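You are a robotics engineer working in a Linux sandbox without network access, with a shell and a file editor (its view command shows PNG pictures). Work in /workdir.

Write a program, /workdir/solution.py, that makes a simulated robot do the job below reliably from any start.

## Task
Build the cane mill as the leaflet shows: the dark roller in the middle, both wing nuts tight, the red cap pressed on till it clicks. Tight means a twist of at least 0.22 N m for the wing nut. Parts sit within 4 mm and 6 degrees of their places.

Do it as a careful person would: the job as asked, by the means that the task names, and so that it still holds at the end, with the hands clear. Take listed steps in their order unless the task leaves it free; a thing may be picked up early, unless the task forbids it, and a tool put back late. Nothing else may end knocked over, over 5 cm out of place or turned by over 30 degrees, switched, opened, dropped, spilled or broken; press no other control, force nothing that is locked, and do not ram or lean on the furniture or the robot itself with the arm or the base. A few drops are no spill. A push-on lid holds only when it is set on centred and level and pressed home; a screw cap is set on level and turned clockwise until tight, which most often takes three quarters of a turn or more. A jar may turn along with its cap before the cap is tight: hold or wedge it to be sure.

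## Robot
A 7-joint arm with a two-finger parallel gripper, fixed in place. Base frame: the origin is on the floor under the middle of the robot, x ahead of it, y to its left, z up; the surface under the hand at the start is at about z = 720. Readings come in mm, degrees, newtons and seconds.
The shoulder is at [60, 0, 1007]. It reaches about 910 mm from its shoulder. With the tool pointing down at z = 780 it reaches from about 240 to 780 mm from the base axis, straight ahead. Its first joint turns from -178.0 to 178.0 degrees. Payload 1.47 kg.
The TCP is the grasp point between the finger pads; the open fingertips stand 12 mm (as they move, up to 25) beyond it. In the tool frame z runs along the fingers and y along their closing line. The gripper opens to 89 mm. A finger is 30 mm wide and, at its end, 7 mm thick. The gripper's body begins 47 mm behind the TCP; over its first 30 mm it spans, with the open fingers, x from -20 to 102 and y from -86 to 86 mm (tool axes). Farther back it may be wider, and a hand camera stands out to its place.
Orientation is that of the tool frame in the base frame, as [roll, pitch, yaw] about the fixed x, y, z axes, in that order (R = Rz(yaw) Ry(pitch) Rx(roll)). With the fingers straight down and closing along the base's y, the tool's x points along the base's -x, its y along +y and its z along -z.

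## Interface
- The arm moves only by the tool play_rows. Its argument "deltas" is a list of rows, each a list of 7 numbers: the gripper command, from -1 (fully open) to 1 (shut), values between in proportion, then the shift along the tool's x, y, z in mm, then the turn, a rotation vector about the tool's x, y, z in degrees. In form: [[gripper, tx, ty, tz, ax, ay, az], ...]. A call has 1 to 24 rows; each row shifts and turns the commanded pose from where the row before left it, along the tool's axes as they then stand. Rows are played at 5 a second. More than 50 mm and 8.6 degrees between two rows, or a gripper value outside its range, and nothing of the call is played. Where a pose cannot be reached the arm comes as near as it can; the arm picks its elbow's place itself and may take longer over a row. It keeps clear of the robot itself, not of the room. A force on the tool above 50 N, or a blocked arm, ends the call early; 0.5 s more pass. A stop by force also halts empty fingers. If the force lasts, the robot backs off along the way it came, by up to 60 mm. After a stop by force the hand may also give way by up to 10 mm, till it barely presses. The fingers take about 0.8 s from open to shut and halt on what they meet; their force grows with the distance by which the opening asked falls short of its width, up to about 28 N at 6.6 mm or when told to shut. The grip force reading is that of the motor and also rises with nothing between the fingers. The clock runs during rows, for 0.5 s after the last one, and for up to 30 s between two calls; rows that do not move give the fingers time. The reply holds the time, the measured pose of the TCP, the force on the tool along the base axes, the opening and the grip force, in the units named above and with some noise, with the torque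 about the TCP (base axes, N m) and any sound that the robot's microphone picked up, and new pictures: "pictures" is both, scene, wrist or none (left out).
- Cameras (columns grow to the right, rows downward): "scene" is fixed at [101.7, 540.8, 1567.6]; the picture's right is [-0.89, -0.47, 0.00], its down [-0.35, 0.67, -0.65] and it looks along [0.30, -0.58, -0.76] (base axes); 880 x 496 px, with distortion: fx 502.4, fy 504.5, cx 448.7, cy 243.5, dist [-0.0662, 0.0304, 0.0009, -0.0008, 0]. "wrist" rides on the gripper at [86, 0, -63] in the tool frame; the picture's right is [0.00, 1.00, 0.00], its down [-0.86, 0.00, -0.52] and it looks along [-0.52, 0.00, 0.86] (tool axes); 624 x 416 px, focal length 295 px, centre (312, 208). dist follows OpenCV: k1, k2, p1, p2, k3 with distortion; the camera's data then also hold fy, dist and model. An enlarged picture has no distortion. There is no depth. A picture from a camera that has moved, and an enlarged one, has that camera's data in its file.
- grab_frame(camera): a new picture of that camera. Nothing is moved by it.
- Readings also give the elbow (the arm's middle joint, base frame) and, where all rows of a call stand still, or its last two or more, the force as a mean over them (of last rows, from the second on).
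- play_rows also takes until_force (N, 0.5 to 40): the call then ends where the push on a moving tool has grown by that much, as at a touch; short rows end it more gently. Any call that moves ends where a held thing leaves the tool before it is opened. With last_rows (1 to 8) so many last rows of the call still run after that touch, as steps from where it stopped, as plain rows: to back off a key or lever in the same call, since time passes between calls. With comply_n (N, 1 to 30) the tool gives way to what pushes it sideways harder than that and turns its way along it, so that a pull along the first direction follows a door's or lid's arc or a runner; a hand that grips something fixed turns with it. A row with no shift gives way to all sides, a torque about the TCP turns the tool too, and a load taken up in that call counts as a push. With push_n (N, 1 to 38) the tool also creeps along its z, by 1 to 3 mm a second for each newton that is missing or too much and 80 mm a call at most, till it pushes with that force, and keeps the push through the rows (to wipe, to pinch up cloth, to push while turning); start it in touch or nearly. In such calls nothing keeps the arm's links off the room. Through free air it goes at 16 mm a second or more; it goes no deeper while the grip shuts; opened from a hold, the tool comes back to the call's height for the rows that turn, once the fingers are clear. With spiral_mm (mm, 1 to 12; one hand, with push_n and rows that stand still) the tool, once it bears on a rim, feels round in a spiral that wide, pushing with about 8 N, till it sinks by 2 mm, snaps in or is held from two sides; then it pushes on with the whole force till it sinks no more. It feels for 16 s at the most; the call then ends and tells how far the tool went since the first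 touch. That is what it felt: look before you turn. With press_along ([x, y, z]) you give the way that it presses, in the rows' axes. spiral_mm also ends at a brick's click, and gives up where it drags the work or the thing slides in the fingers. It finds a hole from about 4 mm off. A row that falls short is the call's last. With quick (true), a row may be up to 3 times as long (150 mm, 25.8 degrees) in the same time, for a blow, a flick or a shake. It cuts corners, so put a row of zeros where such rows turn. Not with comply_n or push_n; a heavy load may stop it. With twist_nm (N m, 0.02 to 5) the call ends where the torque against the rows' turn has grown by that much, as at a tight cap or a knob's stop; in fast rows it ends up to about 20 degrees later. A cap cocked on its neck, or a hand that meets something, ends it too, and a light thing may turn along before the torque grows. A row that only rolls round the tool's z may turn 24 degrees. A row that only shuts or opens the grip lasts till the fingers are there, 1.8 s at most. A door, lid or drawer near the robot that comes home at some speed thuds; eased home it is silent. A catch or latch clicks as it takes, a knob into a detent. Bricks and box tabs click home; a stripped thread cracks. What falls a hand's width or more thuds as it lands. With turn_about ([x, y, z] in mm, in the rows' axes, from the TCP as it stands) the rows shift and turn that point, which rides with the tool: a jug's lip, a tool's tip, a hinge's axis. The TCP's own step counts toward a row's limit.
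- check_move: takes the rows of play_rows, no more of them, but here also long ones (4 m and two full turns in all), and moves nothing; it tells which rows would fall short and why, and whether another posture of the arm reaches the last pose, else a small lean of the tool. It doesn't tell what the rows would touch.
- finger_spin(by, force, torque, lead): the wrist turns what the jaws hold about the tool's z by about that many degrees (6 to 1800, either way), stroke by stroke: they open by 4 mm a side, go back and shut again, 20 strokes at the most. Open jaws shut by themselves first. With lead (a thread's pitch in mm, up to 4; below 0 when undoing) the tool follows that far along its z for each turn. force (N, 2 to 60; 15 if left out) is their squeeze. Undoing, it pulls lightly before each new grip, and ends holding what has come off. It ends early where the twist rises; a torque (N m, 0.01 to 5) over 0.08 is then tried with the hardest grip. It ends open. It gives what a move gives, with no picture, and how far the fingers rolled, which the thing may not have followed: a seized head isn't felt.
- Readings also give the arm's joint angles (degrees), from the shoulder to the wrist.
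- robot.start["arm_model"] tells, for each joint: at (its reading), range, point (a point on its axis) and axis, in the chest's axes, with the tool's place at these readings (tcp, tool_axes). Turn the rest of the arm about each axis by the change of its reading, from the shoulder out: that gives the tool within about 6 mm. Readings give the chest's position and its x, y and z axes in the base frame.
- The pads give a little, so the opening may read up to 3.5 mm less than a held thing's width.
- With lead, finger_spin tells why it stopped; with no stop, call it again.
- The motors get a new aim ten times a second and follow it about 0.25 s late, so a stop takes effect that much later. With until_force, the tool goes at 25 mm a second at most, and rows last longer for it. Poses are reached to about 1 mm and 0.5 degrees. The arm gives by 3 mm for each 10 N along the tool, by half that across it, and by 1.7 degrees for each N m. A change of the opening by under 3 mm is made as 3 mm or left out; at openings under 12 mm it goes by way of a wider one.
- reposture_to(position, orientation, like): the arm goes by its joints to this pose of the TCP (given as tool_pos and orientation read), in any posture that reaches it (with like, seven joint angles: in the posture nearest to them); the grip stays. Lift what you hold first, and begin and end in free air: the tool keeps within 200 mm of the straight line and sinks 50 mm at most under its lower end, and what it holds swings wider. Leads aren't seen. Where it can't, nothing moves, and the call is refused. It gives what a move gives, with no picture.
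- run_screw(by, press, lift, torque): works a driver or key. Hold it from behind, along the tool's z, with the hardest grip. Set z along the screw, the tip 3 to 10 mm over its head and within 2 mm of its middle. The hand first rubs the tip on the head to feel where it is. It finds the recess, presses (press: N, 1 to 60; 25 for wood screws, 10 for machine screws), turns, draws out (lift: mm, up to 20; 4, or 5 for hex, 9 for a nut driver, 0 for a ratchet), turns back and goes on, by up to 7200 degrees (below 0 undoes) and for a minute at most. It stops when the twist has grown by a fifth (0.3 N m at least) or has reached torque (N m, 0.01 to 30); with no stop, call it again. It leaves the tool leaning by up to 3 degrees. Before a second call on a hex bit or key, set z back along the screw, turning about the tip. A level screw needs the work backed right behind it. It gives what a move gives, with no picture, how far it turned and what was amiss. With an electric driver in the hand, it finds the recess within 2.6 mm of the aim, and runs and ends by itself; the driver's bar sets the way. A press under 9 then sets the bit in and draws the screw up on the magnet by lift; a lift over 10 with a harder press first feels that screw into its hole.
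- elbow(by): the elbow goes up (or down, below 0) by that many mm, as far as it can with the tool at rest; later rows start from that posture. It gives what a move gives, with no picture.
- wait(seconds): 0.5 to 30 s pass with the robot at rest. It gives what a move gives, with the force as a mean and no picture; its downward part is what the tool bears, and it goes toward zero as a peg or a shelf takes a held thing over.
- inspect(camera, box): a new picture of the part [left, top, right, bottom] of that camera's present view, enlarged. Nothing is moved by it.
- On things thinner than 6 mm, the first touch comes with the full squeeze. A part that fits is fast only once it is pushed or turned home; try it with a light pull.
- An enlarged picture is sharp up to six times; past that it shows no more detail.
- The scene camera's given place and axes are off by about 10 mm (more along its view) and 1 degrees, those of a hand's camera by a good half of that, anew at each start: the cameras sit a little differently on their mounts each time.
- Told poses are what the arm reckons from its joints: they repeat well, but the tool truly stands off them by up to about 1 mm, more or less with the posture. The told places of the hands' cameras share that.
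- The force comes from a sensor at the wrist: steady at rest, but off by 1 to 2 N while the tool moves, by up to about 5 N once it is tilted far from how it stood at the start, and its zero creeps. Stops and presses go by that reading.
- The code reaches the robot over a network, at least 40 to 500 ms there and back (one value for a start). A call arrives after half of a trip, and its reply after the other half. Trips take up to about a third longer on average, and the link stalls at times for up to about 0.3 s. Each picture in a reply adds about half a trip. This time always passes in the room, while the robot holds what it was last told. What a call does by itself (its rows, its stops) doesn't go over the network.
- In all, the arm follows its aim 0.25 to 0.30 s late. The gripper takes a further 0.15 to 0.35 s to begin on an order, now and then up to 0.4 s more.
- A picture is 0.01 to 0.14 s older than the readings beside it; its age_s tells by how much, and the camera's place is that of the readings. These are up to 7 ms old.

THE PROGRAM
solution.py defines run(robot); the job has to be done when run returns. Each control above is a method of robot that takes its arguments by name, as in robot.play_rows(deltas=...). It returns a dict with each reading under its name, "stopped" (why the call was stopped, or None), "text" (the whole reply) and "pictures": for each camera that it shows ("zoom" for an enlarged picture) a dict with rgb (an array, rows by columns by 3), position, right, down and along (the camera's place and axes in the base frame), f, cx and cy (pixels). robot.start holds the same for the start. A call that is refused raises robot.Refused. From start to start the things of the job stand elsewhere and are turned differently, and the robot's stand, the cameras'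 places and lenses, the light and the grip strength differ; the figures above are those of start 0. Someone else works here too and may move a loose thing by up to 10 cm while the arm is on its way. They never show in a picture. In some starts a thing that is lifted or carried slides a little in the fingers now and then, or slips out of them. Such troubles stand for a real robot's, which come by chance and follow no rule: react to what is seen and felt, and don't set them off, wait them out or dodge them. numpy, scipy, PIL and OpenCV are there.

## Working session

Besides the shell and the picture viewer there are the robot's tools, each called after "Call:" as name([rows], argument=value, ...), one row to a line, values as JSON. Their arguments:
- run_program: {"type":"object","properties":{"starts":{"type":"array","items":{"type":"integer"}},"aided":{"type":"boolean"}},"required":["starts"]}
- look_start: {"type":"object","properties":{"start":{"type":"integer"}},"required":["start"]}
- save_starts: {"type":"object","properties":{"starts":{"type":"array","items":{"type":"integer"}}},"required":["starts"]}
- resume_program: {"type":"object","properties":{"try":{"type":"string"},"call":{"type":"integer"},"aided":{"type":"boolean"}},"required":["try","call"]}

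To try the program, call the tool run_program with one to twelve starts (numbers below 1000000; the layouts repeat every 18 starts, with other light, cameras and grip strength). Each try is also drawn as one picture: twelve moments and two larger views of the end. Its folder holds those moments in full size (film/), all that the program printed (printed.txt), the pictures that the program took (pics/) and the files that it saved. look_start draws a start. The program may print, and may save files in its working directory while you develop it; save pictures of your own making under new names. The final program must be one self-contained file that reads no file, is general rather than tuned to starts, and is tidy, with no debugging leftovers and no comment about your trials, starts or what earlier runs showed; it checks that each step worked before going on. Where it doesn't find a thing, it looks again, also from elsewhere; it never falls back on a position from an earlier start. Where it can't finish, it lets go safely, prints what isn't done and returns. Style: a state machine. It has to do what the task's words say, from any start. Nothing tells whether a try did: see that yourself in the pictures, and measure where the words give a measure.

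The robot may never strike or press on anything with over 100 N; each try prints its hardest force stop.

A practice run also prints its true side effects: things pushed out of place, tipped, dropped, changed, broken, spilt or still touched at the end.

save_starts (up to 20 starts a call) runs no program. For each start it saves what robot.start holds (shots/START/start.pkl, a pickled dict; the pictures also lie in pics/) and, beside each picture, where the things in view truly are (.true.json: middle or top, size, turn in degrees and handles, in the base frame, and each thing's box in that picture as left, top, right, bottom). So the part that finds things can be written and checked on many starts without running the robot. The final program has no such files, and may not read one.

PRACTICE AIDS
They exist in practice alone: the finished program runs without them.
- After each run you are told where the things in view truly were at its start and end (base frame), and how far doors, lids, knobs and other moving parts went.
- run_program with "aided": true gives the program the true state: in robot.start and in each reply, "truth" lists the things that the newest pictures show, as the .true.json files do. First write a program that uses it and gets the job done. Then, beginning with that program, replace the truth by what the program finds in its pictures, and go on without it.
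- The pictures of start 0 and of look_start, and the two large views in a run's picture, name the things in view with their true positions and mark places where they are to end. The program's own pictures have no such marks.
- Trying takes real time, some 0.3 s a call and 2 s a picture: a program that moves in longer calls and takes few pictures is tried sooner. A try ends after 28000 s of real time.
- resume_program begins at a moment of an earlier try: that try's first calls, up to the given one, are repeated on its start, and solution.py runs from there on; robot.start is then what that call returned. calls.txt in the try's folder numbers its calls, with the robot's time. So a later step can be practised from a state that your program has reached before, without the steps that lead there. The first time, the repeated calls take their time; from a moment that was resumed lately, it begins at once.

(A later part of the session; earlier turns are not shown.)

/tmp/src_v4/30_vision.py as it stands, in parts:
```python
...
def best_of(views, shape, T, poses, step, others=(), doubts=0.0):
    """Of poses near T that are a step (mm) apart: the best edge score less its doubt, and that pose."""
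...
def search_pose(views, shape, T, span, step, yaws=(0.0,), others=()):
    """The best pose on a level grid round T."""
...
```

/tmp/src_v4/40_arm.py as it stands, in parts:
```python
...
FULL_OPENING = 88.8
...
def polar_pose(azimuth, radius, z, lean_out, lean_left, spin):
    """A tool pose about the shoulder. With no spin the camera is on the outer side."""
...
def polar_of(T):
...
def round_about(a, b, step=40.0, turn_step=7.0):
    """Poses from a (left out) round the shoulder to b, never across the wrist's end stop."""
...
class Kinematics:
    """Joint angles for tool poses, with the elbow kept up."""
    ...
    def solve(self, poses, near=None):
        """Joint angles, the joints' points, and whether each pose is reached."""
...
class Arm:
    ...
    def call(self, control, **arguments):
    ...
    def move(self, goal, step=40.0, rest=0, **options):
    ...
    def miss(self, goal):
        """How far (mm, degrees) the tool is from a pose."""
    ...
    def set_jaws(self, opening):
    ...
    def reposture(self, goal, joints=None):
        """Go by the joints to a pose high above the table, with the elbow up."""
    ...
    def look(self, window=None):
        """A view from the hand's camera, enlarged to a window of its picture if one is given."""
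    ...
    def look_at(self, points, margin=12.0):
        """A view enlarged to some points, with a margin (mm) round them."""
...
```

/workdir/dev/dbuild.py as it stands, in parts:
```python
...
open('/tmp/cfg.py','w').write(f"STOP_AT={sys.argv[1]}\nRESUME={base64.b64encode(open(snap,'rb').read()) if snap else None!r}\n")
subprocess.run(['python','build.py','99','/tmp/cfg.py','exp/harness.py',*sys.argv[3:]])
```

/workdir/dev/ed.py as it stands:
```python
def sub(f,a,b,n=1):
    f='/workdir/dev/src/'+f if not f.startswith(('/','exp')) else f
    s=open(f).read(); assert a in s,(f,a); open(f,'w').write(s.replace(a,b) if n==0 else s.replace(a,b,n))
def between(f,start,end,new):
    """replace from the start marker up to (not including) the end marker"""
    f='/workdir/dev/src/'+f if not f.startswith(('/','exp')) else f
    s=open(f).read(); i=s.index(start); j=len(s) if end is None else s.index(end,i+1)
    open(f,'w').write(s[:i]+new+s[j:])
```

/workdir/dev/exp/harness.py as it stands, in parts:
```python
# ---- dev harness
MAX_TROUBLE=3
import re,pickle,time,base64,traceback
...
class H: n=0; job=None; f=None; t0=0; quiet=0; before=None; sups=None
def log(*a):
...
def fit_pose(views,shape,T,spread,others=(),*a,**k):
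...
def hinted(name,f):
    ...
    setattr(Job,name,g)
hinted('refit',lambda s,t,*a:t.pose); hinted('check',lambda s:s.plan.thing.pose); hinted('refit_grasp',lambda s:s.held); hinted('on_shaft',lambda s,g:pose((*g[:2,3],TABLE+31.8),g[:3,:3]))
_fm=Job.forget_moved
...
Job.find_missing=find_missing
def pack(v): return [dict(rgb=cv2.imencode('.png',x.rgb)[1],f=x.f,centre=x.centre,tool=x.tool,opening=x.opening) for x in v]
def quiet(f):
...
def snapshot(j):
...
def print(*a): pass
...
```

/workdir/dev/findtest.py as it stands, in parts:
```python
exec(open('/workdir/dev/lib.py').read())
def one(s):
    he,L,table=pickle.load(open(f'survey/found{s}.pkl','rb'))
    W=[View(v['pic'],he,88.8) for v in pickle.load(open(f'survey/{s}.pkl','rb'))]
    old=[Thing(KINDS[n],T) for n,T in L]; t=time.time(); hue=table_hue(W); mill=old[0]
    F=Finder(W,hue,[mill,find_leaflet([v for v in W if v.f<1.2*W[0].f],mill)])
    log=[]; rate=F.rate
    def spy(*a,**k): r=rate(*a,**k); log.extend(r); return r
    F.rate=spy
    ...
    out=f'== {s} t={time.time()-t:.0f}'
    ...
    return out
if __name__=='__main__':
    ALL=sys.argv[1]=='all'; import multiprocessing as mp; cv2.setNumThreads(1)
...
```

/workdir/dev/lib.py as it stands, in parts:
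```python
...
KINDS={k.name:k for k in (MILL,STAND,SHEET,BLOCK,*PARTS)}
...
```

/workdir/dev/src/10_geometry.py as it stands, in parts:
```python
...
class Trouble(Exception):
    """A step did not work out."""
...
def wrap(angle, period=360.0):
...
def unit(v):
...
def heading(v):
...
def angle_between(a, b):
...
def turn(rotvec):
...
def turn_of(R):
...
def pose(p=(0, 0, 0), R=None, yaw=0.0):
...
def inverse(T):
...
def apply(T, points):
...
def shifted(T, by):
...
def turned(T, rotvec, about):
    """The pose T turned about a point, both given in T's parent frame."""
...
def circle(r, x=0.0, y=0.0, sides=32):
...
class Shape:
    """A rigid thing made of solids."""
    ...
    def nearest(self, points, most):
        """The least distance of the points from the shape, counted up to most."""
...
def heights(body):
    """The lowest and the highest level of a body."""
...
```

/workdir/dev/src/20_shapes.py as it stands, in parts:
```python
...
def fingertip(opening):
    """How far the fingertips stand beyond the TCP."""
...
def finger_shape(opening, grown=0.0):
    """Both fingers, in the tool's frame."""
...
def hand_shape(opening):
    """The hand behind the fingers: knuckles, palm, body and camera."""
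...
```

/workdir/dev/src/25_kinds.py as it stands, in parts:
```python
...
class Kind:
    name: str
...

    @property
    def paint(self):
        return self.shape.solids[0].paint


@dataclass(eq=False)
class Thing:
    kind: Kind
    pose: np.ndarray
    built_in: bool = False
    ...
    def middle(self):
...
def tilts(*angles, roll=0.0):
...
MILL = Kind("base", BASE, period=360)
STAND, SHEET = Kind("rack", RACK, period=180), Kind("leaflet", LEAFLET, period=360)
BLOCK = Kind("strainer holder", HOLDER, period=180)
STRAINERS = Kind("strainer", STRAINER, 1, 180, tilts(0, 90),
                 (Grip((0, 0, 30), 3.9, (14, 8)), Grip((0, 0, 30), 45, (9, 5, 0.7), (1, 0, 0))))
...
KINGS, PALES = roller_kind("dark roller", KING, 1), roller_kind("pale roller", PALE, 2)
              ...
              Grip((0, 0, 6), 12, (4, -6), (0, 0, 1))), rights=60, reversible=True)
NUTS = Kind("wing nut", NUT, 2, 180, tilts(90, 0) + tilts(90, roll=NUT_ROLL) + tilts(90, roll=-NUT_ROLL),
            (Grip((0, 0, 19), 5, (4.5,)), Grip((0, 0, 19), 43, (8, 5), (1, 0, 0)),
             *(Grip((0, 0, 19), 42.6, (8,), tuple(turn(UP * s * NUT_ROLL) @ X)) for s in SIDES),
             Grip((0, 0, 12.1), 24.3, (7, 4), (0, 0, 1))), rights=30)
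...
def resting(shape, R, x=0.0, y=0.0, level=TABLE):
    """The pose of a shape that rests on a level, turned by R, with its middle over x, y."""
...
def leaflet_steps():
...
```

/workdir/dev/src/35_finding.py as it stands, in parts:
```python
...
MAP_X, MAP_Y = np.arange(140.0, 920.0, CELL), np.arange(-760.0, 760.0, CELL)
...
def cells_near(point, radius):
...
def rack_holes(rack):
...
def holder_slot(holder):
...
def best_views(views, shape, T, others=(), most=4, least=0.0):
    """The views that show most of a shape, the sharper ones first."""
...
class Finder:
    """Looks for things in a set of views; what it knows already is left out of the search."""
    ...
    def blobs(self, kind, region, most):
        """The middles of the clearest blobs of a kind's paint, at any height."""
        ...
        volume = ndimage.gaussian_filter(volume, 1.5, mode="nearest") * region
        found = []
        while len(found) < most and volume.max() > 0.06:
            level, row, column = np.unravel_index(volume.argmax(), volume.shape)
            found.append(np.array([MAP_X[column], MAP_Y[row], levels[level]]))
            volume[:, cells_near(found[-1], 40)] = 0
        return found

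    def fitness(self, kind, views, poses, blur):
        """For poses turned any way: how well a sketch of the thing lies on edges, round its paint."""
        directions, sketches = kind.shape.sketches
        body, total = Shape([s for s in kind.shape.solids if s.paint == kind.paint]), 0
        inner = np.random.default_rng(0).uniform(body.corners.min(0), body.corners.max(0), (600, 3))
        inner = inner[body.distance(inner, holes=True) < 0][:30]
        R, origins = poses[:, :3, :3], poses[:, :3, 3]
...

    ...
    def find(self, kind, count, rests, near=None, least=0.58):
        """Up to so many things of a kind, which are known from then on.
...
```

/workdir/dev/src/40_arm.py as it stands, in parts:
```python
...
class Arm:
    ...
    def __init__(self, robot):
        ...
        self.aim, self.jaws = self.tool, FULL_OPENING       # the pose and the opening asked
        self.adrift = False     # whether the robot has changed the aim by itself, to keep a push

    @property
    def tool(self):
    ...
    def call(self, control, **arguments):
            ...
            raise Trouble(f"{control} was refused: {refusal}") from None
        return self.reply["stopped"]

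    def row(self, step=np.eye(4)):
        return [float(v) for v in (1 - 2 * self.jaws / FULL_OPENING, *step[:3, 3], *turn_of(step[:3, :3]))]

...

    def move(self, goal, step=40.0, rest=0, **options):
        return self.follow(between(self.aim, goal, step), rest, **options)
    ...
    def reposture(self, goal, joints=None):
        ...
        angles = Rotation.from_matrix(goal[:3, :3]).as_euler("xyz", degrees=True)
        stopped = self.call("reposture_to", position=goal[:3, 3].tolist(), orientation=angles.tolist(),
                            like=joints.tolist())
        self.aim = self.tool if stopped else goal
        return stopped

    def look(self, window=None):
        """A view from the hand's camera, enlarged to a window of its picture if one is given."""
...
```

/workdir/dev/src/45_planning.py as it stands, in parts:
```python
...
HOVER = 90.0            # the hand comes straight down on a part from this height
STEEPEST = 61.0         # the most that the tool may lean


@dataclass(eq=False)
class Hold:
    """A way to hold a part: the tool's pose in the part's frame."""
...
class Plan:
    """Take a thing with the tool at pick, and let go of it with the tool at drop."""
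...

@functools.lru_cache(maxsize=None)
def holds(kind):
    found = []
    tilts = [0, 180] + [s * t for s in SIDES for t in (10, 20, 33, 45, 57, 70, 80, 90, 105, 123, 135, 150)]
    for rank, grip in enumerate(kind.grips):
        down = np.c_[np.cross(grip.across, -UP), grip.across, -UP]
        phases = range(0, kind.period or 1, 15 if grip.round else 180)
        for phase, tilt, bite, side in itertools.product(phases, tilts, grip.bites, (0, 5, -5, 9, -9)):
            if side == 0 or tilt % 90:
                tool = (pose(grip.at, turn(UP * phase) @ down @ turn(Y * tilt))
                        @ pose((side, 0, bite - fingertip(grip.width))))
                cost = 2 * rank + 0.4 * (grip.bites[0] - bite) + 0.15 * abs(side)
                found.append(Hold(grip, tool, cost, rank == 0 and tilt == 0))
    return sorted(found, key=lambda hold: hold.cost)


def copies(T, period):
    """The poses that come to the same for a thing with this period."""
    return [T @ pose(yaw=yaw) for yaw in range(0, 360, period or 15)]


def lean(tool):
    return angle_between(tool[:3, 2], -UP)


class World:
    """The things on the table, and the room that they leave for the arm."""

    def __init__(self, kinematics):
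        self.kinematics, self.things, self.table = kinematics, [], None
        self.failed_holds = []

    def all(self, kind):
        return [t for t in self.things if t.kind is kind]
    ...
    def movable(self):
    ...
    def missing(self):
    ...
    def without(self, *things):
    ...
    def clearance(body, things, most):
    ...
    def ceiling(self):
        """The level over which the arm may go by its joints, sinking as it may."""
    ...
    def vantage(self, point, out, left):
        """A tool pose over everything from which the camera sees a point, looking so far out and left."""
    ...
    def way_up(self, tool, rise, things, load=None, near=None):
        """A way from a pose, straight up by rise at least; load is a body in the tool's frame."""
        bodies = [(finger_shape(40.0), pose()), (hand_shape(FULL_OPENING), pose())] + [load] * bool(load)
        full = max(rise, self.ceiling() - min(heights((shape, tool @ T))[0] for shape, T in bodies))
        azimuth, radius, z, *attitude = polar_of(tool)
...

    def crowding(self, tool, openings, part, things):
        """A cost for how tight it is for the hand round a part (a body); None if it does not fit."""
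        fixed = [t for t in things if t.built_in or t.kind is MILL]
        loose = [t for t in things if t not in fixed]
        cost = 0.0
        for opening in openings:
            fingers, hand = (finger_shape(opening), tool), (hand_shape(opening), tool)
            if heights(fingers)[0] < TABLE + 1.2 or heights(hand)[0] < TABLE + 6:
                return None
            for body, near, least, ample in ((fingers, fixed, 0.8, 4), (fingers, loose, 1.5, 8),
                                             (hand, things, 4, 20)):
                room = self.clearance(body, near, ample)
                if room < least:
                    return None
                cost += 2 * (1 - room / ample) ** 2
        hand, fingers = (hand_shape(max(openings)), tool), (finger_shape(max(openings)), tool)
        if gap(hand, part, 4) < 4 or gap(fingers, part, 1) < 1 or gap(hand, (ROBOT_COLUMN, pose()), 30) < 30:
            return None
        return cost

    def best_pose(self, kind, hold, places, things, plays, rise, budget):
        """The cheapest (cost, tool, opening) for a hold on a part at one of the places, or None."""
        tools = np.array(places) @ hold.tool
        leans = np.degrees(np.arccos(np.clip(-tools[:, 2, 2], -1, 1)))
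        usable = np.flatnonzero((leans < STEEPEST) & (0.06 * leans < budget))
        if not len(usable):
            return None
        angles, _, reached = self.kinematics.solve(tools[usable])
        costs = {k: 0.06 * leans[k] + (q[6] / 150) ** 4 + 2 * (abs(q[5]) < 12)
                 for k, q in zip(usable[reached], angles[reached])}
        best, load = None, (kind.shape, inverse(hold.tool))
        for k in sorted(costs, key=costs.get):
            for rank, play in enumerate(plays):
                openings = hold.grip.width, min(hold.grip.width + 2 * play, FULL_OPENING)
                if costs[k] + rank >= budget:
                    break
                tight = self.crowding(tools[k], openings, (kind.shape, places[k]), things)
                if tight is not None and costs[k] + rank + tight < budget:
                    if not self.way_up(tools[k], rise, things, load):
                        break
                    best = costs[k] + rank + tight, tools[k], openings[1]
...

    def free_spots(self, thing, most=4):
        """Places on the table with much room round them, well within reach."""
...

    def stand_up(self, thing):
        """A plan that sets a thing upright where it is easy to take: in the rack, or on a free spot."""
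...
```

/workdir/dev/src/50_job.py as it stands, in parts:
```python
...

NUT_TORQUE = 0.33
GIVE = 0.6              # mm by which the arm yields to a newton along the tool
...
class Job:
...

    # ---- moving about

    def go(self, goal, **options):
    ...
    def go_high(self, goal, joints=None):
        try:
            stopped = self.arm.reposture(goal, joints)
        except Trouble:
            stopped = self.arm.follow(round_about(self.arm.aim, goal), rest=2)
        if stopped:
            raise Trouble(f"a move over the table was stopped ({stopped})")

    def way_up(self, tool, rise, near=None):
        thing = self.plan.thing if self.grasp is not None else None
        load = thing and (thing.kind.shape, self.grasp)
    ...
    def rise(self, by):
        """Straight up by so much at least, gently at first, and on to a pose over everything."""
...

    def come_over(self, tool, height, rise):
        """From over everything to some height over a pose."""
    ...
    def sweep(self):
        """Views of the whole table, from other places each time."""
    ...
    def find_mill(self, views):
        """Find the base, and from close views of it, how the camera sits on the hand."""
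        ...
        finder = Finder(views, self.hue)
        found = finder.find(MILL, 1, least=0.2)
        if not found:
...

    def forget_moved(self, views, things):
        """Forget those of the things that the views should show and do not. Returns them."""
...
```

View /tmp/a.png

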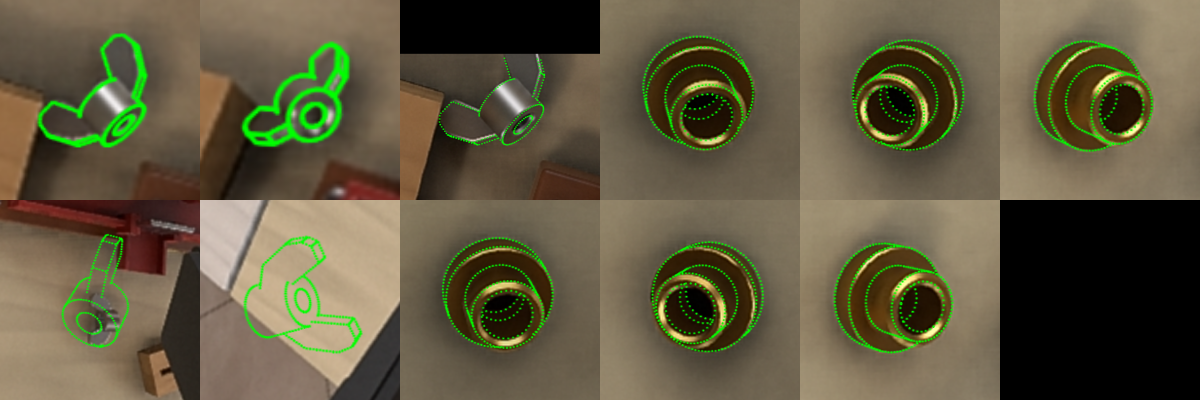

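```bash
cd /workdir/dev; python - <<'EOF'
exec(open('/workdir/dev/ed.py').read())
f='35_finding.py'
between(f,'        found = []\n        while len(found) < most and volume','    def fitness','''        found = []
        while len(found) < most and volume.max() > 0.06:
            level, row, column = np.unravel_index(volume.argmax(), volume.shape)
            point = np.array([MAP_X[column], MAP_Y[row], levels[level]])
            free = min([point[2] - TABLE] + [t.kind.shape.nearest(apply(inverse(t.pose), [point]), 99)
                                             for t in self.known])
            if -3 < free < kind.shape.radius:
                found.append(point)
                volume[:, cells_near(point, 40)] = 0
            volume[max(level - 4, 0):level + 5, cells_near(point, 24)] = 0
        return found

''')
k='25_kinds.py'
sub(k,'NUT, 2, 180, tilts(90, 0) +','NUT, 2, 180, tilts(90, 0, 118.5) +')
sub(k,'43, (8, 5), (1, 0, 0))','43, (8, 5, 3.3), (1, 0, 0))')
a='40_arm.py'
between(a,'    def row(self','    def move(','''    def step_to(self, goal):
        """The row that takes the aim to a pose. The robot counts in tenths of a mm; so does the aim."""
        step = inverse(self.aim) @ goal
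        shift, rotvec = np.round(step[:3, 3], 1), np.round(turn_of(step[:3, :3]), 2)
        self.aim = self.aim @ pose(shift, turn(rotvec))
        return [*shift.tolist(), *rotvec.tolist()]

    def follow(self, poses, rest=0, **options):
        """Move through poses and rest for some rows; returns why it was stopped, if it was."""
        goals, grip = [*poses, *[None] * rest], 1 - 2 * self.jaws / FULL_OPENING
        for first in range(0, len(goals), 24):
            path, rows = [self.aim], []
            for goal in goals[first:first + 24]:
                rows.append([grip, *([0.0] * 6 if goal is None else self.step_to(goal))])
                path.append(self.aim)
            self.aim = path[0]
            stopped = self.call("play_rows", deltas=rows, **options)
            self.aim = path[-1]
            if stopped and "row's line" in stopped:
                fine = [T for a, b in zip(path, path[1:]) for T in between(a, b, 0.5, 0.5)]
                self.aim = min(fine, key=lambda T: sum(self.miss(T)))
            elif stopped or "push_n" in options:
                self.aim, self.adrift = self.tool, not stopped
            elif self.adrift and np.linalg.norm(self.force) < 2:
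                self.aim, self.adrift = self.tool, False
            if stopped:
                return stopped
        return None

''')
sub(a,'''        return self.reply["stopped"]
''','''        self.clicked |= "click" in self.reply["text"]
        return self.reply["stopped"]
''')
sub(a,'''to keep a push
''','''to keep a push
        self.clicked = False
''')
sub(a,'''    @property
    def joints(self):
        return np.array(self.reply["joint angles"])
''','''    @property
    def twist(self):
        """The torque against a clockwise turn about the upright."""
        return self.reply["wrist_torque"][2]

    @property
    def joints(self):
        return np.array(self.reply["joint angles"])
''')
sub(a,'''        stopped = self.call("reposture_to", position=goal[:3, 3].tolist(), orientation=angles.tolist(),
                            like=joints.tolist())
''','''        try:
            stopped = self.call("reposture_to", position=goal[:3, 3].tolist(), orientation=angles.tolist(),
                                like=joints.tolist())
        except Trouble:
            return self.follow(round_about(self.aim, goal), rest=2)
''')
p='45_planning.py'
between(p,'@functools.lru_cache(maxsize=None)\ndef holds','class World','''@functools.lru_cache(maxsize=None)
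def holds(kind):
    found = []
    swings = [0, 180] + [s * t for s in SIDES for t in (10, 20, 33, 45, 57, 70, 80, 90, 105, 123, 135, 150)]
    for rank, grip in enumerate(kind.grips):
        inward = -UP if grip.across[2] == 0 else Y
        frame = np.c_[np.cross(grip.across, inward), grip.across, inward]
        phases = range(0, kind.period or 1, 15 if grip.round else 180)
        for phase, swing, bite, side in itertools.product(phases, swings, grip.bites, (0, 5, -5, 9, -9)):
            if side == 0 or swing % 90:
                tool = (pose(grip.at, turn(UP * phase) @ frame @ turn(Y * swing))
                        @ pose((side, 0, bite - fingertip(grip.width))))
                cost = 2 * min(rank, 1) + 0.4 * (grip.bites[0] - bite) + 0.15 * abs(side)
                found.append(Hold(grip, tool, cost, rank == 0 and swing == 0))
    return found


def copies(T, period):
    """The poses that come to the same for a thing with this period."""
    return [T @ pose(yaw=yaw) for yaw in range(0, 360, period or 15)]


def leans(hold, places):
    """How far the tool leans with a hold on a part at each place; endless if it is too far or too low."""
    upward = (places @ hold.tool)[:, 2]
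    angles = np.degrees(np.arccos(np.clip(-upward[:, 2], -1, 1)))
    lowest = (upward[:, :3] @ finger_shape(hold.grip.width).corners.T).min(1) + upward[:, 3]
    return np.where((angles < STEEPEST) & (lowest > TABLE + 1.1), angles, np.inf)


''')
sub(p,'''STEEPEST = 61.0         # the most that the tool may lean
''','''STEEPEST = 61.0         # the most that the tool may lean
LEAN_COST = 0.06        # for each degree
''')
sub(p,'''        self.failed_holds = []
''','''        self.failed_holds = []
        self.picks = {}         # by thing and hold, as far as they have been worked out
''')
sub(p,'''        bodies = [(finger_shape(40.0), pose()), (hand_shape(FULL_OPENING), pose())] + [load] * bool(load)
''','''        bodies = [(finger_shape(40.0), pose()), (hand_shape(FULL_OPENING), pose())] + [load] * bool(load)
''')
between(p,'    def crowding(','    def free_spots','''    def crowding(self, tool, openings, part, things):
        """A cost for how tight it is for the hand round a part (a body) and over it; None if it does not fit."""
        fixed = [t for t in things if t.built_in or t.kind is MILL]
        loose = [t for t in things if t not in fixed]
        hand, cost = hand_shape(max(openings)), 0.0
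        if heights((hand, tool))[0] < TABLE + 6 or gap((hand, tool), (ROBOT_COLUMN, pose()), 30) < 30:
            return None
        if gap((hand, tool), part, 4) < 4 or gap((finger_shape(min(openings) + 3), tool), part, 0.3) < 0.3:
            return None
        limits = [(hand, things, 4, 20)]
        for fingers in map(finger_shape, openings):
            limits += [(fingers, fixed, 0.8, 4), (fingers, loose, 1.5, 8)]
            if heights((fingers, tool))[0] < TABLE + 1.1:
                return None
        for shape, near, least, ample in limits:
            room = self.clearance((shape, tool), near, ample)
            if room < least:
                return None
            cost += 2 * (1 - room / ample) ** 2
        for z in range(15, 200, 20):
            if any(self.clearance((shape, shifted(tool, UP * z)), near, least) < least
                   for shape, near, least, _ in limits):
                return None
        return cost

    def best_pose(self, kind, hold, places, things, plays, rise):
        """The cheapest (cost, tool, opening) for a hold on a part at one of the places, or None."""
        costs = LEAN_COST * leans(hold, places)
        places, costs = places[np.isfinite(costs)], costs[np.isfinite(costs)]
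        tools = places @ hold.tool
        q, _, reached = self.kinematics.solve(tools)
        costs += (q[:, 6] / 150) ** 4 + 2 * (np.abs(q[:, 5]) < 12) + np.where(reached, 0, np.inf)
        best, budget, load = None, np.inf, (kind.shape, inverse(hold.tool))
        for k, (rank, play) in itertools.product(np.argsort(costs), enumerate(plays)):
            if costs[k] + rank < budget:
                openings = hold.grip.width, min(hold.grip.width + 2 * play, FULL_OPENING)
                tight = self.crowding(tools[k], openings, (kind.shape, places[k]), things)
                if tight is None or costs[k] + rank + tight >= budget:
                    continue
                if self.way_up(tools[k], rise, things, load):
                    best = costs[k] + rank + tight, tools[k], openings[1]
                    budget = best[0] - 0.3
                else:
                    costs[k] = np.inf
        return best

    def transfer(self, thing, places, rise=HOVER, straight=False, budget=30.0):
        """The cheapest plan that takes a thing to one of the places, or None."""
        kind, others, best = thing.kind, self.without(thing), None
        sources, places = np.array(copies(thing.pose, kind.period)), np.array(places)
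        costs = {hold: hold.cost + 3 * self.failed_holds.count(hold)
                 for hold in holds(kind) if hold.straight or not straight}
        least = {hold: cost + LEAN_COST * (leans(hold, sources).min() + leans(hold, places).min())
                 for hold, cost in costs.items()}
        for hold in sorted(least, key=least.get):
            if least[hold] >= budget:
                break
            if (thing, hold) not in self.picks:
                self.picks[thing, hold] = self.best_pose(kind, hold, sources, others, (8, 4), HOVER)
            pick = self.picks[thing, hold]
            drop = pick and self.best_pose(kind, hold, places, others, (3.5,), rise)
            if drop and costs[hold] + pick[0] + drop[0] < budget:
                best = Plan(thing, hold, pick[1], pick[2], drop[1], costs[hold] + pick[0] + drop[0])
                budget = best.cost - 0.5
        return best

''')
between(p,'    def stand_up',None,'''    def stages(self, thing):
        """Sets of places from which a thing may be easier to build in, the most promising first."""
        kind, shape, spots = thing.kind, thing.kind.shape, self.free_spots(thing)

        def on_table(*ways):
            for x, y, _ in spots:
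                yield [resting(shape, turn(UP * yaw) @ R, x, y) for yaw in range(0, 360, 15) for R in ways]

        def tilted(angle):
            return [turn(axis * s * angle) for s in SIDES for axis in ((X, Y) if kind.period else (Y,))]

        if kind in (KINGS, PALES):
            yield [P for rack in self.all(STAND) for T in rack_holes(rack) for P in copies(T, 0)
                   if self.clearance((shape, T), self.without(thing, rack), 10) >= 10]
        if kind is STRAINERS:
            for holder in self.all(BLOCK):      # into its slot, or else across its top
                top = heights(holder.body)[1]
                yield copies(holder_slot(holder), 180) * (thing.tilt > 10)
                yield [resting(shape, holder.pose[:3, :3] @ turn(UP * 90 * s) @ turn(X * 90),
                               *holder.middle[:2], top) for s in SIDES] * (thing.middle[2] < top - 3)
        else:
            yield from on_table(np.eye(3))
        if kind.rights and thing.tilt > kind.rights:
            yield from on_table(*tilted(kind.rights))
        yield from on_table(*(tilted(90) if kind.period in (0, 90) else tilts(90, -90)))
        yield from on_table(thing.pose[:3, :3])

    def plan_for(self, step, goal):
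        """A plan that builds a part in, or else one that brings it nearer to that; and which it is."""
        self.picks, parts, best = {}, self.loose(step.kind), None
        places = copies(shifted(goal, UP * step.release), 0 if step.kind is NUTS else step.kind.period)
        for part in parts:
            best = self.transfer(part, places, step.entries[0] + 15, True, best.cost if best else 12) or best
        if best:
            return best, True
        for stage in itertools.zip_longest(*map(self.stages, parts)):
            for part, places in zip(parts, stage):
                best = places and self.transfer(part, places, budget=best.cost if best else 30) or best
            if best:
                return best, False
        raise Trouble(f"the {step.kind.name} cannot be taken")
''')
EOF
cat > plantest.py <<'EOF'
exec(open('/workdir/dev/lib.py').read())
np.set_printoptions(precision=0)
def lean(T): return angle_between(T[:3,2],-UP)
def desc(p):
    h=p.hold; return f'g{p.thing.kind.grips.index(h.grip)} hc{h.cost:.1f} c{p.cost:.1f} L{lean(p.pick):.0f}/{lean(p.drop):.0f}'
def layout(s):
    he,L,table=pickle.load(open(f'survey/found{s}.pkl','rb'))
    st=pickle.load(open(f'/workdir/shots/{s}/start.pkl','rb'))
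    w=World(Kinematics(st)); w.table=table
    w.things=[Thing(KINDS[n],T) for n,T in L if n!='leaflet']; mill=w.all(MILL)[0]
    if s!=9: w.things.append(Thing(SHEET,mill.pose@pose((165,-30,0))))
    return w,mill
def settle(p):
    T=p.drop@inverse(p.hold.tool); k=p.thing.kind; t=angle_between(T[:3,2],UP); m=apply(T,k.shape.middle)
    if 1<t<k.rights+1:
        R=turn(unit(np.cross(T[:3,2],UP))*t)@T[:3,:3]; return resting(k.shape,R,*m[:2])
    if k is NUTS and abs(t-90)<1: return resting(k.shape,T[:3,:3]@turn(UP*(19 if abs(T[2,0])<.1 else 0)),*m[:2])
    return T
def do_step(w,mill,step):
    goal=mill.pose@step.place; out=''; t1=time.time()
    for n in range(5):
        try: p,b=w.plan_for(step,goal)
        except Trouble: out+=f' NO PLAN {[(t.middle,round(t.tilt)) for t in w.loose(step.kind)]}'; p=None; break
        if b: out+=f' build {desc(p)}'; break
        T=p.drop@inverse(p.hold.tool); out+=f' {p.thing.middle[:2]}@{p.thing.tilt:.0f}>{angle_between(T[:3,2],UP):.0f} {desc(p)};'; p.thing.pose=settle(p)
    else: out+=' LOOP'
    t=p.thing if p else w.loose(step.kind)[0]; t.pose=goal if not p or not b else shifted(p.drop@inverse(p.hold.tool),-UP*step.release); t.built_in=True
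    return out+f' {time.time()-t1:.0f}s',n,p
def one(s):
    w,mill=layout(s); out=f'== {s}\n'; t0=time.time()
    for step in leaflet_steps():
        o,n,p=do_step(w,mill,step)
        if VERB or not p or p.cost>6 or n>(step.kind is NUTS) or step.kind is NUTS and s<3: out+=f'  {step.name}:{o}\n'
    return out[:-1]+f'  t={time.time()-t0:.0f}\n'
if __name__=='__main__':
    S=[int(a) for a in sys.argv[1:]]; VERB=len(S)<2
    import multiprocessing as mp
    with mp.Pool(2) as p:
        for o in p.imap(one,S): print(o,end='',flush=True)
EOF
sleep 200; cat /tmp/find.txt
```

```text
== 0 t=36
== 1 t=41 | strainer 1/1 err 228 min 0.95 rej 0.00
== 2 t=46 | pale roller 2/2 err 0 min 0.74 rej 0.72
== 3 t=44 | strainer 1/1 err 5 min 0.78 rej 0.00
== 4 t=43 | wing nut 1/2 err 0 min 0.80 rej 0.29
== 5 t=40
```

```bash
cd /workdir/dev; python - <<'EOF'
exec(open('/workdir/dev/ed.py').read())
j='50_job.py'
between(j,'NUT_TORQUE = ','    # ---- moving about','''NUT_TORQUE = 0.30       # N m; well over the 0.22 that counts as tight
THREAD_PITCH = 1.25
GIVE = 0.6              # mm by which the arm yields to a newton along the tool
PATIENCE = 16           # new attempts at one step before the job is given up
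TILES = ((0, 0, 324, 216), (300, 0, 624, 216), (0, 150, 324, 366), (300, 150, 624, 366))
NEAR_TILES = ((0, 50, 324, 266), (300, 50, 624, 266))


class State(enum.Enum):
    SURVEY = enum.auto()        # look over the whole table
    SEARCH = enum.auto()        # look closely round a place where a missing thing may be
    CHOOSE = enum.auto()        # plan the next move of a part
    LOCATE = enum.auto()        # look at it again from over it
    PICK = enum.auto()
    SET_DOWN = enum.auto()      # on the table, to be taken again in a better way
    SEAT = enum.auto()          # in the mill
    THREAD = enum.auto()        # start a nut on its stud
    TIGHTEN = enum.auto()
    PRESS = enum.auto()
    CHECK = enum.auto()
    RECOVER = enum.auto()
    LAY_DOWN = enum.auto()      # get rid of a part that is badly held
    DONE = enum.auto()


class Job:
    """Builds the mill. Each state is a method that returns the next state or raises Trouble."""

    def __init__(self, robot):
        self.arm = Arm(robot)
        self.world = World(self.arm.kinematics)
        self.steps, self.built = leaflet_steps(), []
        self.hue = self.mill = None
        self.plan, self.building = None, False
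        self.goal = None        # where the plan's part is to end
        self.grasp = None       # the held part's pose in the tool's frame
        self.grip_opening = 0.0
        self.leads, self.searched, self.surveyed, self.sweeps = [], [], False, 0
        self.troubles, self.attempts = [], 0    # in the present step: the states that failed, the plans made

    def run(self, state=State.SURVEY):
        while state is not State.DONE:
            try:
                state = getattr(self, state.name.lower())()
            except Trouble as trouble:
                print(f"{self.step.name}: {trouble}")
                self.troubles.append(state)
                state = State.RECOVER if len(self.troubles) < PATIENCE + 4 else State.DONE
        left = [step.name for step in self.steps[len(self.built):]]
        print("Not done: " + ", ".join(left) if left else "The mill is built.")

    @property
    def step(self):
        return self.steps[len(self.built)]

    @property
    def part(self):
        return self.plan.thing

    @property
    def held(self):
        """The held part's pose."""
        return self.arm.tool @ self.grasp

    @property
    def holding(self):
        return self.grasp is not None and abs(self.arm.opening - self.grip_opening) < 2.2

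    def bodies(self, *left_out):
        return [t.body for t in self.world.without(*left_out)]

''')
sub(j,'''        try:
            stopped = self.arm.reposture(goal, joints)
        except Trouble:
            stopped = self.arm.follow(round_about(self.arm.aim, goal), rest=2)
''','''        stopped = self.arm.reposture(goal, joints)
''')
sub(j,"thing = self.plan.thing if self.grasp is not None else None","thing = self.part if self.grasp is not None else None")
sub(j,"found = finder.find(MILL, 1, least=0.2)","found = finder.find(MILL, 1, MILL.rests, least=0.2)")
between(j,'    def forget_moved',None,'''    def forget(self, *things):
        """These things are no longer known; the search for them begins where they were."""
        self.world.things = self.world.without(*things)
        self.leads += [thing.middle for thing in things]

    def moved(self, views, near=None):
        """The loose things (round a point) that the views should show and do not."""
        gone = []
        for thing in self.world.movable():
            if near is None or np.linalg.norm((thing.middle - near)[:2]) < 190:
                others = self.bodies(thing)
                showing = best_views(views, *thing.body, others, most=2, least=0.7)
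                if showing and fit_pose(showing, *thing.body, (2, 2, 0, 0, 0, 2), others, reach=3)[1] < 0.4:
                    gone.append(thing)
        return gone

    def take_stock(self, views, near=None):
        """Find what is missing in new views, and say where to go on."""
        world = self.world
        self.forget(*self.moved(views, near))
        finder = Finder(views, self.hue, world.things, world.table)
        world.things = finder.known
        for kind in world.missing():
            as_laid_out = near is None and not self.built and kind not in (KINGS, PALES)
            finder.find(kind, kind.count - len(world.all(kind)), kind.rests[:1] if as_laid_out else kind.rests, near)
        self.leads += [point for kind in world.missing() for point in finder.blobs(kind, finder.on_table, 2)]
        self.leads = [p for p in self.leads if all(np.linalg.norm((p - q)[:2]) > 45 for q in self.searched)]
        if world.missing() and self.leads and len(self.searched) < (7 if self.surveyed else 3):
            return State.SEARCH
        if world.missing() and not self.surveyed:
            return State.SURVEY
        self.leads, self.searched, self.surveyed = [], [], False
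        return State.CHOOSE

    def refit(self, thing, views):
        """Correct a loose thing's pose from close views, the last of which has to show it."""
        shape, others = thing.kind.shape, self.bodies(thing)
        turns = np.arange(-5, 6) * 110 / shape.radius if thing.kind.period or thing.tilt % 175 > 5 else (0,)
        T = search_pose(views[-1:], shape, thing.pose, 6, 1.0, turns, others)
        T, _ = fit_pose(views, shape, T, (2, 2, 0.2, 0.2, 0.2, 4), others)
        T, support = fit_pose(views[-1:], shape, T, (0.5, 0.5, 0, 0, 0, 0.3), others)
        if support < 0.45:
            raise Trouble(f"the {thing.kind.name} is not where it was")
        change, thing.pose = T @ inverse(thing.pose), T
        return change

    def refit_grasp(self):
        """Look how the part lies between the fingers, where it may have slid or swung."""
        shape, grip, others = self.part.kind.shape, self.plan.hold.grip, self.bodies(self.part)
        views = [self.arm.look_at(apply(self.held, shape.corners), 12)]
        tool = views[0].tool
        T, across = tool @ self.grasp, tool[:3, 1]
        down, at = unit(np.cross(np.cross(across, -UP), across)), apply(T, grip.at)
        slips = np.array(list(itertools.product(range(-1, 14), np.arange(-4, 5) * min(5, 120 / shape.radius))))
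        T = best_of(views, shape, T, [shifted(turned(T, across * a, at), down * d) for d, a in slips], 1.0,
                    others, 0.02 * np.sqrt(np.abs(slips)).sum(1))[1]
        T, support = fit_pose(views, shape, T, (0.3, 1, 0.3, 0.3, 0.5, 3 if grip.round else 0.5), others,
                              axes=np.c_[np.cross(across, down), across, down], about=at)
        if support < 0.4:
            raise Trouble(f"the {self.part.kind.name} was not seen in the hand")
        self.grasp = inverse(tool) @ T
        self.grasp[1, 3] -= apply(self.grasp, grip.at)[1]       # the pads centre it
        self.part.pose = self.held

    def on_shaft(self):
        """Look at the roller under the held part. Returns the part's place on the roller as that stands."""
        goal = self.goal
        roller = min((t for t in self.built if t.kind in (KINGS, PALES)),
                     key=lambda t: np.linalg.norm(t.pose[:2, 3] - goal[:2, 3]))
        shape, upright = roller.kind.shape, pose((*goal[:2, 3], roller.pose[2, 3]), goal[:3, :3])
        top, others = Shape(shape.solids[2:], 0.7), self.bodies(roller)
        views = [self.arm.look_at(apply(upright, shape.solids[3].corners), 12)]
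        T = search_pose(views, top, upright, 3.5, 0.5, np.arange(-45, 45, 3), others)
        T, support = fit_pose(views, top, T, (1.5, 1.5, 0.3, 0, 0, 5), others, reach=0.7)
        if support < 0.3:
            raise Trouble(f"the {roller.kind.name}'s shaft was not seen")
        spin = wrap(heading(T[:3, 0]) - heading(goal[:3, 0]), 90) * bool(self.part.kind.period)
        return pose((*T[:2, 3], goal[2, 3]), turn(UP * spin) @ goal[:3, :3])

    # ---- handling the held part

    def height(self):
        """How far the held part is over its goal."""
        return self.held[2, 3] - self.goal[2, 3]

    def carry_to(self, T, height, **options):
        self.go(shifted(T, UP * height) @ inverse(self.grasp), **options)

    def lower(self, place, entries, force, down_to=0.0):
        """Move the held part down over a place, slowly where it may meet something, till it is resisted."""
        levels, end = [self.height()], down_to or -GIVE * force - 1
        while levels[-1] > end:
            near = levels[-1] < 6 or any(-2.5 < levels[-1] - entry < 6 for entry in entries)
            levels.append(max(levels[-1] - (np.clip(force / 3, 1, 2) if near else 5), end))
        path = [shifted(place, UP * z) @ inverse(self.grasp) for z in levels[1:]]
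        self.arm.follow(path, rest=2, until_force=force)
        if not self.holding:
            raise Trouble(f"the {self.part.kind.name} left the hand")

    def insert(self, place, entries, down_to, enough):
        """Bring the held part down to some height over a place, feeling for the way where it catches."""
        for attempt in range(len(entries) + 2):
            self.lower(place, entries, 6, down_to)
            stuck = self.height()
            if stuck > max(enough, down_to + 2.5):
                self.lower(place, entries, 9, down_to)
            if self.height() < enough:
                return
            if self.height() > stuck - 2.5 and self.part.kind in (GEARS, CRANKS) and attempt:
                self.arm.follow([turned(self.arm.aim, UP * a, place[:3, 3])
                                 for a in (2, 4, 6, 4, 2, 0, -2, -4, -6, -4, -2, 0)], push_n=6)
            if self.height() > stuck - 2.5:
                self.arm.follow([], rest=5, push_n=9, spiral_mm=2.5)
                if self.height() < stuck - 2:
                    place = shifted(place, (self.held[:3, 3] - place[:3, 3]) * (1, 1, 0))
        raise Trouble(f"the {self.part.kind.name} did not go in")

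    def let_go(self):
        self.part.pose, self.grasp = self.held, None
        self.arm.set_jaws(max(self.plan.hold.grip.width, self.arm.opening) + 7)

    def screw(self, degrees, lead=THREAD_PITCH, pace=12.0, **options):
        """Turn the tool clockwise about the stud, sinking by lead for each full turn."""
        angles = np.linspace(0, degrees, int(np.ceil(abs(degrees) / pace)) + 1)[1:]
        return self.arm.follow([shifted(turned(self.arm.aim, -UP * a, self.goal[:3, 3]), -UP * lead * a / 360)
                                for a in angles], **options)

    # ---- states

    def survey(self):
        views = self.sweep()
        if self.mill is None:
            self.find_mill(views)
        self.leads, self.surveyed = [], True
        return self.take_stock(views)

    def search(self):
        point = self.leads.pop(0)
        point = np.r_[point[:2], TABLE + 40 * (self.mill.kind.shape.nearest(apply(inverse(self.mill.pose), [point]), 99) < 99)]
        self.searched.append(point)
        ring, views = point + np.c_[circle(SEARCH_RADIUS, sides=8), np.zeros(8)], []
        self.arm.set_jaws(FULL_OPENING)
        for out, left in ((10, -26), (-22, 0), (10, 26)):
            self.go_high(self.world.vantage(point, out + 8 * (len(self.troubles) % 3 - 1), left))
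            views += [self.arm.look(), self.arm.look_at(ring, 0)]
        return self.take_stock(views, point)

    def choose(self):
        if len(self.built) == len(self.steps) or self.attempts > PATIENCE:
            return State.DONE
        self.plan, self.attempts = None, self.attempts + 1
        if not self.world.loose(self.step.kind):
            raise Trouble(f"no {self.step.kind.name} was found")
        self.plan, self.building = self.world.plan_for(self.step, self.mill.pose @ self.step.place)
        self.goal = shifted(self.plan.drop @ inverse(self.plan.hold.tool), -UP * self.step.release * self.building)
        return State.LOCATE

    def locate(self):
        arm, world, plan, part = self.arm, self.world, self.plan, self.part
        corners, middle = apply(part.pose, part.kind.shape.corners), part.middle
        if arm.jaws < FULL_OPENING:
            arm.set_jaws(FULL_OPENING)
        self.go_high(world.vantage(middle, -12, 14 * (-1) ** self.attempts))
        views = [arm.look(), arm.look_at(corners, 20)]
        self.forget(*self.moved(views, middle))
        if self.leads:
            return State.SEARCH
        self.come_over(plan.pick, HOVER, HOVER)
        change = self.refit(part, [views[1], arm.look_at(corners)])
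        plan.pick = change @ plan.pick
        if np.linalg.norm(part.middle - middle) > 2 and world.crowding(
                plan.pick, (plan.hold.grip.width, plan.opening), part.body, world.without(part)) is None:
            self.rise(0)
            return State.CHOOSE
        return State.PICK

    def pick(self):
        arm, plan, grip = self.arm, self.plan, self.plan.hold.grip
        self.world.failed_holds.append(plan.hold)
        arm.set_jaws(plan.opening)
        self.go(shifted(plan.pick, UP * 45))
        if arm.move(plan.pick, step=8, rest=1, until_force=8) and arm.miss(plan.pick)[0] > 2.5:
            raise Trouble(f"the fingers met something on their way to the {self.part.kind.name}")
        at = apply(inverse(arm.tool) @ plan.pick @ inverse(plan.hold.tool), grip.at) * (1, 0, 1)
        arm.set_jaws(0)
        if not -min(5, grip.width / 2) < arm.opening - grip.width < 2:
            arm.set_jaws(plan.opening)
            raise Trouble(f"the {self.part.kind.name} is not between the fingers")
        R = plan.hold.tool[:3, :3].T
        self.grasp, self.grip_opening = pose(at - R @ grip.at, R), arm.opening
        self.world.failed_holds.pop()
        if self.building and self.part.kind is NUTS and np.linalg.norm((self.held - self.goal)[:2, 3]) < 4:
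            return State.TIGHTEN        # it is on its stud already
        self.rise(HOVER)
        return State.SEAT if self.building else State.SET_DOWN

    def set_down(self):
        upright = self.goal[2, 2] > 0.999
        stand = next((t for t in self.world.all(STAND) + self.world.all(BLOCK)
                      if upright and gap((self.part.kind.shape, self.goal), t.body, 1) < 0), None)
        entry = heights(stand.body)[1] - self.goal[2, 3] if stand else 0
        self.come_over(self.plan.drop, entry + 20, HOVER)
        self.refit_grasp()
        if stand:
            self.goal = self.refit(stand, [self.arm.look_at(apply(stand.pose, stand.kind.shape.corners))]) @ self.goal
        self.carry_to(self.goal, entry + 8)
        if stand:
            self.insert(self.goal, (entry,), 0, 5)
        else:
            self.lower(self.goal, (), 3)
        self.let_go()
        self.rise(HOVER)
        if upright:
            return State.CHOOSE
        self.forget(self.part)          # it may have rolled or tipped
        return State.SEARCH

    def seat(self):
        step = self.step
        hover = step.entries[0] - step.release + 20
        self.come_over(self.plan.drop, hover, hover)
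        self.refit_grasp()
        if step.kind is NUTS:
            return State.THREAD
        first = self.on_shaft() if step.caught else self.goal
        self.carry_to(first, step.entries[0] + 7)
        if step.caught:
            self.insert(first, step.entries, step.caught, step.caught + 3)
            self.carry_to(self.goal, step.caught, step=1, rest=1)
        self.arm.clicked, push_fit = False, step.kind in (BUSHES, CAPS)
        self.insert(self.goal, step.entries, step.release, step.entries[-1] + 0.2 if push_fit else 3)
        self.let_go()
        return State.PRESS if push_fit else State.CHECK

    def thread(self):
        arm, entry = self.arm, self.step.entries[0]
        self.screw(-155 - arm.joints[6], lead=0)
        self.goal = pose(self.goal[:3, 3], yaw=heading(self.held[:3, 0]))
        self.carry_to(self.goal, entry + 7)
        self.lower(self.goal, (entry - 2,), 4)
        if not entry - 6 < self.height() < entry + 1:
            raise Trouble("the wing nut did not meet its stud")
        arm.move(shifted(arm.aim, -UP * 2), rest=2)
        if self.screw(270, pace=8, twist_nm=0.12, rest=2):
            self.screw(-155 - arm.joints[6])
            raise Trouble("the wing nut jammed on its stud")
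        level = arm.tool[2, 3]
        easy = shifted(arm.aim, UP * (level - arm.aim[2, 3]))
        arm.move(shifted(easy, UP * 3.5), step=1.5, rest=3)
        if arm.tool[2, 3] > level + 1.8:
            raise Trouble("the wing nut did not take the thread")
        arm.move(easy, step=1.5)
        return State.TIGHTEN

    def tighten(self):
        """Half turns of the wrist till the nut bears, then small ones till it is tight."""
        arm, idle = self.arm, 0.0
        for _ in range(24):
            if arm.joints[6] > 25:
                arm.set_jaws(54)
                self.screw(-180, lead=0, pace=20, rest=2)
                idle = arm.twist
                arm.set_jaws(0)
            if not self.holding:
                raise Trouble("the wings are not between the fingers")
            bears = self.screw(115 - arm.joints[6], twist_nm=0.1, rest=2)
            for _ in range(14 if bears else 0):
                self.screw(1.5, rest=3)
                if arm.twist - idle > NUT_TORQUE:
                    if self.height() > 3.5:
                        raise Trouble("the wing nut jammed on its stud")
                    self.goal = pose(self.goal[:3, 3], yaw=heading(self.held[:3, 0]))
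                    self.let_go()
                    return State.CHECK
        raise Trouble("the wing nut does not get tight")

    def press(self):
        """Press the part home with the fingertips, which also tells how deep it sits."""
        arm, kind = self.arm, self.part.kind
        opening = 0.0 if kind in (STRAINERS, KINGS, PALES, CAPS) else 18.0      # astride a shaft or a stud
        top = kind.shape.corners[np.hypot(*kind.shape.corners[:, :2].T) < 25, 2].max()
        home = pose(self.goal[:3, 3] + UP * (top + fingertip(opening)), arm.aim[:3, :3])
        self.go(shifted(home, UP * (max(self.part.pose[2, 3] - self.goal[2, 3], 0) + 6)), step=15)
        arm.set_jaws(opening)
        arm.move(shifted(home, -UP * 3), step=2, rest=2, until_force=3)

        def is_home():
            return arm.clicked if kind is CAPS else arm.tool[2, 3] - home[2, 3] < 1.2

        for force in (15, 26, 38, 38) if kind in (BUSHES, CAPS) else (15,):
            if not is_home():
                arm.follow([], rest=12, push_n=force, comply_n=2)
        for _ in range(2 * (kind in (BUSHES, CAPS))):
            if not is_home():
                arm.move(shifted(arm.aim, -UP * 2.5), step=1, rest=5)
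        pressed = arm.tool[2, 3] - home[2, 3] < 2.8 and (arm.clicked or kind is not CAPS)
        arm.move(shifted(arm.aim, UP * 30), step=5, rest=2)
        if not pressed:
            raise Trouble(f"the {kind.name} could not be pressed home")
        return State.CHECK

    def check(self):
        """See that the part has stayed in its place."""
        part, place = self.part, self.goal
        shape, others, part.pose = part.kind.shape, self.bodies(part), place
        self.rise(self.step.entries[0] + 15)
        self.go(self.arm.aim @ pose(Y * 60 * (part.kind is STRAINERS)), rest=1)
        views, levels = [self.arm.look_at(apply(place, shape.corners), 20)], np.arange(-12, 25)
        T = best_of(views, shape, place, [shifted(place, UP * z) for z in levels], 1.0, others,
                    0.02 * np.sqrt(np.abs(levels)))[1]
        T, support = fit_pose(views, shape, T, (0.5, 0.5, 0.5, 0.5, 0.5, 3), others, about=T[:3, 3])
        off = T[:3, 3] - place[:3, 3]
        if support < 0.45 or np.hypot(*off[:2]) > 3 or not -7 < off[2] < 4:
            raise Trouble(f"the {part.kind.name} is not in its place")
        part.built_in = True
        self.built.append(part)
        self.plan, self.troubles, self.attempts, self.world.failed_holds = None, [], 0, []
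        return State.CHOOSE

    def recover(self):
        """Go on with a part that is still well held, or else free the hand and look for the part."""
        arm, failed, patient = self.arm, self.troubles[-1], len(self.troubles) < PATIENCE
        if self.grasp is not None:
            if self.holding and failed in (State.SEAT, State.THREAD) and self.troubles.count(failed) % 3 and patient:
                self.rise(self.step.entries[0] + 20)
                return State.SEAT
            guided = (self.building and np.linalg.norm((self.held - self.goal)[:2, 3]) < 4
                      and self.height() < self.step.entries[0] - 1)
            borne = failed is State.TIGHTEN or not self.holding and (
                guided or heights((self.part.kind.shape, self.held))[0] < TABLE + 12)
            if arm.opening > 2 and not borne and failed is not State.LAY_DOWN:
                return State.LAY_DOWN
            self.let_go()
            if guided and failed is State.SEAT and patient:
                return State.PRESS
        if failed is State.CHOOSE:
            self.forget(*self.world.loose(self.step.kind))
        elif self.plan and self.part in self.world.things:
            self.forget(self.part)
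        self.plan = None
        self.get_clear()
        if not patient or self.troubles.count(State.CHOOSE) > 3:
            return State.DONE
        return State.SEARCH if self.leads else State.SURVEY

    def lay_down(self):
        arm, spots = self.arm, self.world.free_spots(self.part)
        if spots and self.get_clear():
            arm.reposture(polar_pose(*polar_of(pose(spots[0]))[:2], *polar_of(arm.aim)[2:]))
        arm.move(shifted(arm.aim, UP * (TABLE - arm.aim[2, 3])), step=5, until_force=4)
        self.let_go()
        self.forget(self.part)
        self.plan = None
        self.get_clear()
        return State.SEARCH if len(self.troubles) < PATIENCE else State.DONE


def run(robot):
    Job(robot).run()
''')
sub(j,'''    def come_over(''','''    def get_clear(self):
        """Up over everything, from wherever the tool is. Returns whether it got there."""
        arm, level = self.arm, self.world.ceiling() + 20
        try:
            self.rise(HOVER * (arm.aim[2, 3] < level))
            return True
        except Trouble:
            return not arm.move(shifted(arm.aim, UP * max(0, level - arm.aim[2, 3])), step=10, until_force=10)

    def come_over(''')
sub(j,"""        point = self.leads.pop(0)
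        point = np.r_[point[:2], TABLE + 40 * (self.mill.kind.shape.nearest(apply(inverse(self.mill.pose), [point]), 99) < 99)]
""","""        point = np.r_[self.leads.pop(0)[:2], TABLE + 20]
""")
h='exp/harness.py'
between(h,"hinted('refit'",'def pack(','''hinted('refit',lambda s,t,*a:t.pose); hinted('check',lambda s:s.goal); hinted('refit_grasp',lambda s:s.held); hinted('on_shaft',lambda s:pose((*s.goal[:2,3],TABLE+32.3),s.goal[:3,:3]))
_fm=Job.moved
def moved(s,views,near=None):
    H.quiet+=1; H.sups=[]
    r=_fm(s,views,near); H.quiet-=1
    if H.sups: log(f'  {H.n} review',' '.join(f'{n[:4]}{v:.2f}' for n,v in sorted(H.sups,key=lambda x:x[1])[:3]),'moved',[(t.kind.name,t.middle) for t in r])
    H.sups=None
    return r
Job.moved=moved
_rate=Finder.rate
def rate(s,*a,**k):
    r=_rate(s,*a,**k); H.rated+=r; return r
Finder.rate=rate; H.rated=[]
_fmi=Job.take_stock
def take_stock(s,views,near=None):
    old=list(s.world.things); H.rated=[]; r=_fmi(s,views,near); new=[t for t in s.world.things if t not in old]; sc={id(t):x for x,t in H.rated}
    log('  found',[f'{t.kind.name} {t.middle}@{t.tilt:.0f} s{sc[id(t)]:.2f}' for t in new] if len(new)<6 else f'{len(new)} min {min(sc[id(t)] for t in new):.2f}','missing',[k.name for k in s.world.missing()],'leads',[p.round() for p in s.leads])
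    if len(views)<10: pickle.dump(dict(snap=snapshot(s),near=near,new=[s.world.things.index(t) for t in new],views=pack(views)),open(f'search{H.n}.pkl','wb'))
    return r
Job.take_stock=take_stock
def lean(T): return angle_between(T[:3,2],-UP)
''')
sub(h,"MAX_TROUBLE=3","MAX_TROUBLE=4")
EOF
cat /tmp/find.txt; grep -h -A8 "CHECK" ../runs/023_start[56]/log.txt | grep "fit " | awk '{print $3,$5}' | sort | awk '{a[$1]=a[$1]" "$2} END{for(k in a)print k,a[k]}'
```

```text
== 0 t=36
== 1 t=41 | strainer 1/1 err 228 min 0.95 rej 0.00
== 2 t=46 | pale roller 2/2 err 0 min 0.74 rej 0.72
== 3 t=44 | strainer 1/1 err 5 min 0.78 rej 0.00
== 4 t=43 | wing nut 1/2 err 0 min 0.80 rej 0.29
== 5 t=40
pillar  0.91 0.92 0.92 0.94
dark_roller  0.85 0.89
strainer  0.84 0.90
pale_roller  0.81 0.83 0.86 0.90
head_beam  0.83 0.83
bush  0.80 0.81 0.82 0.82 0.83 0.85 0.88 0.89 0.89 0.91 0.93
```

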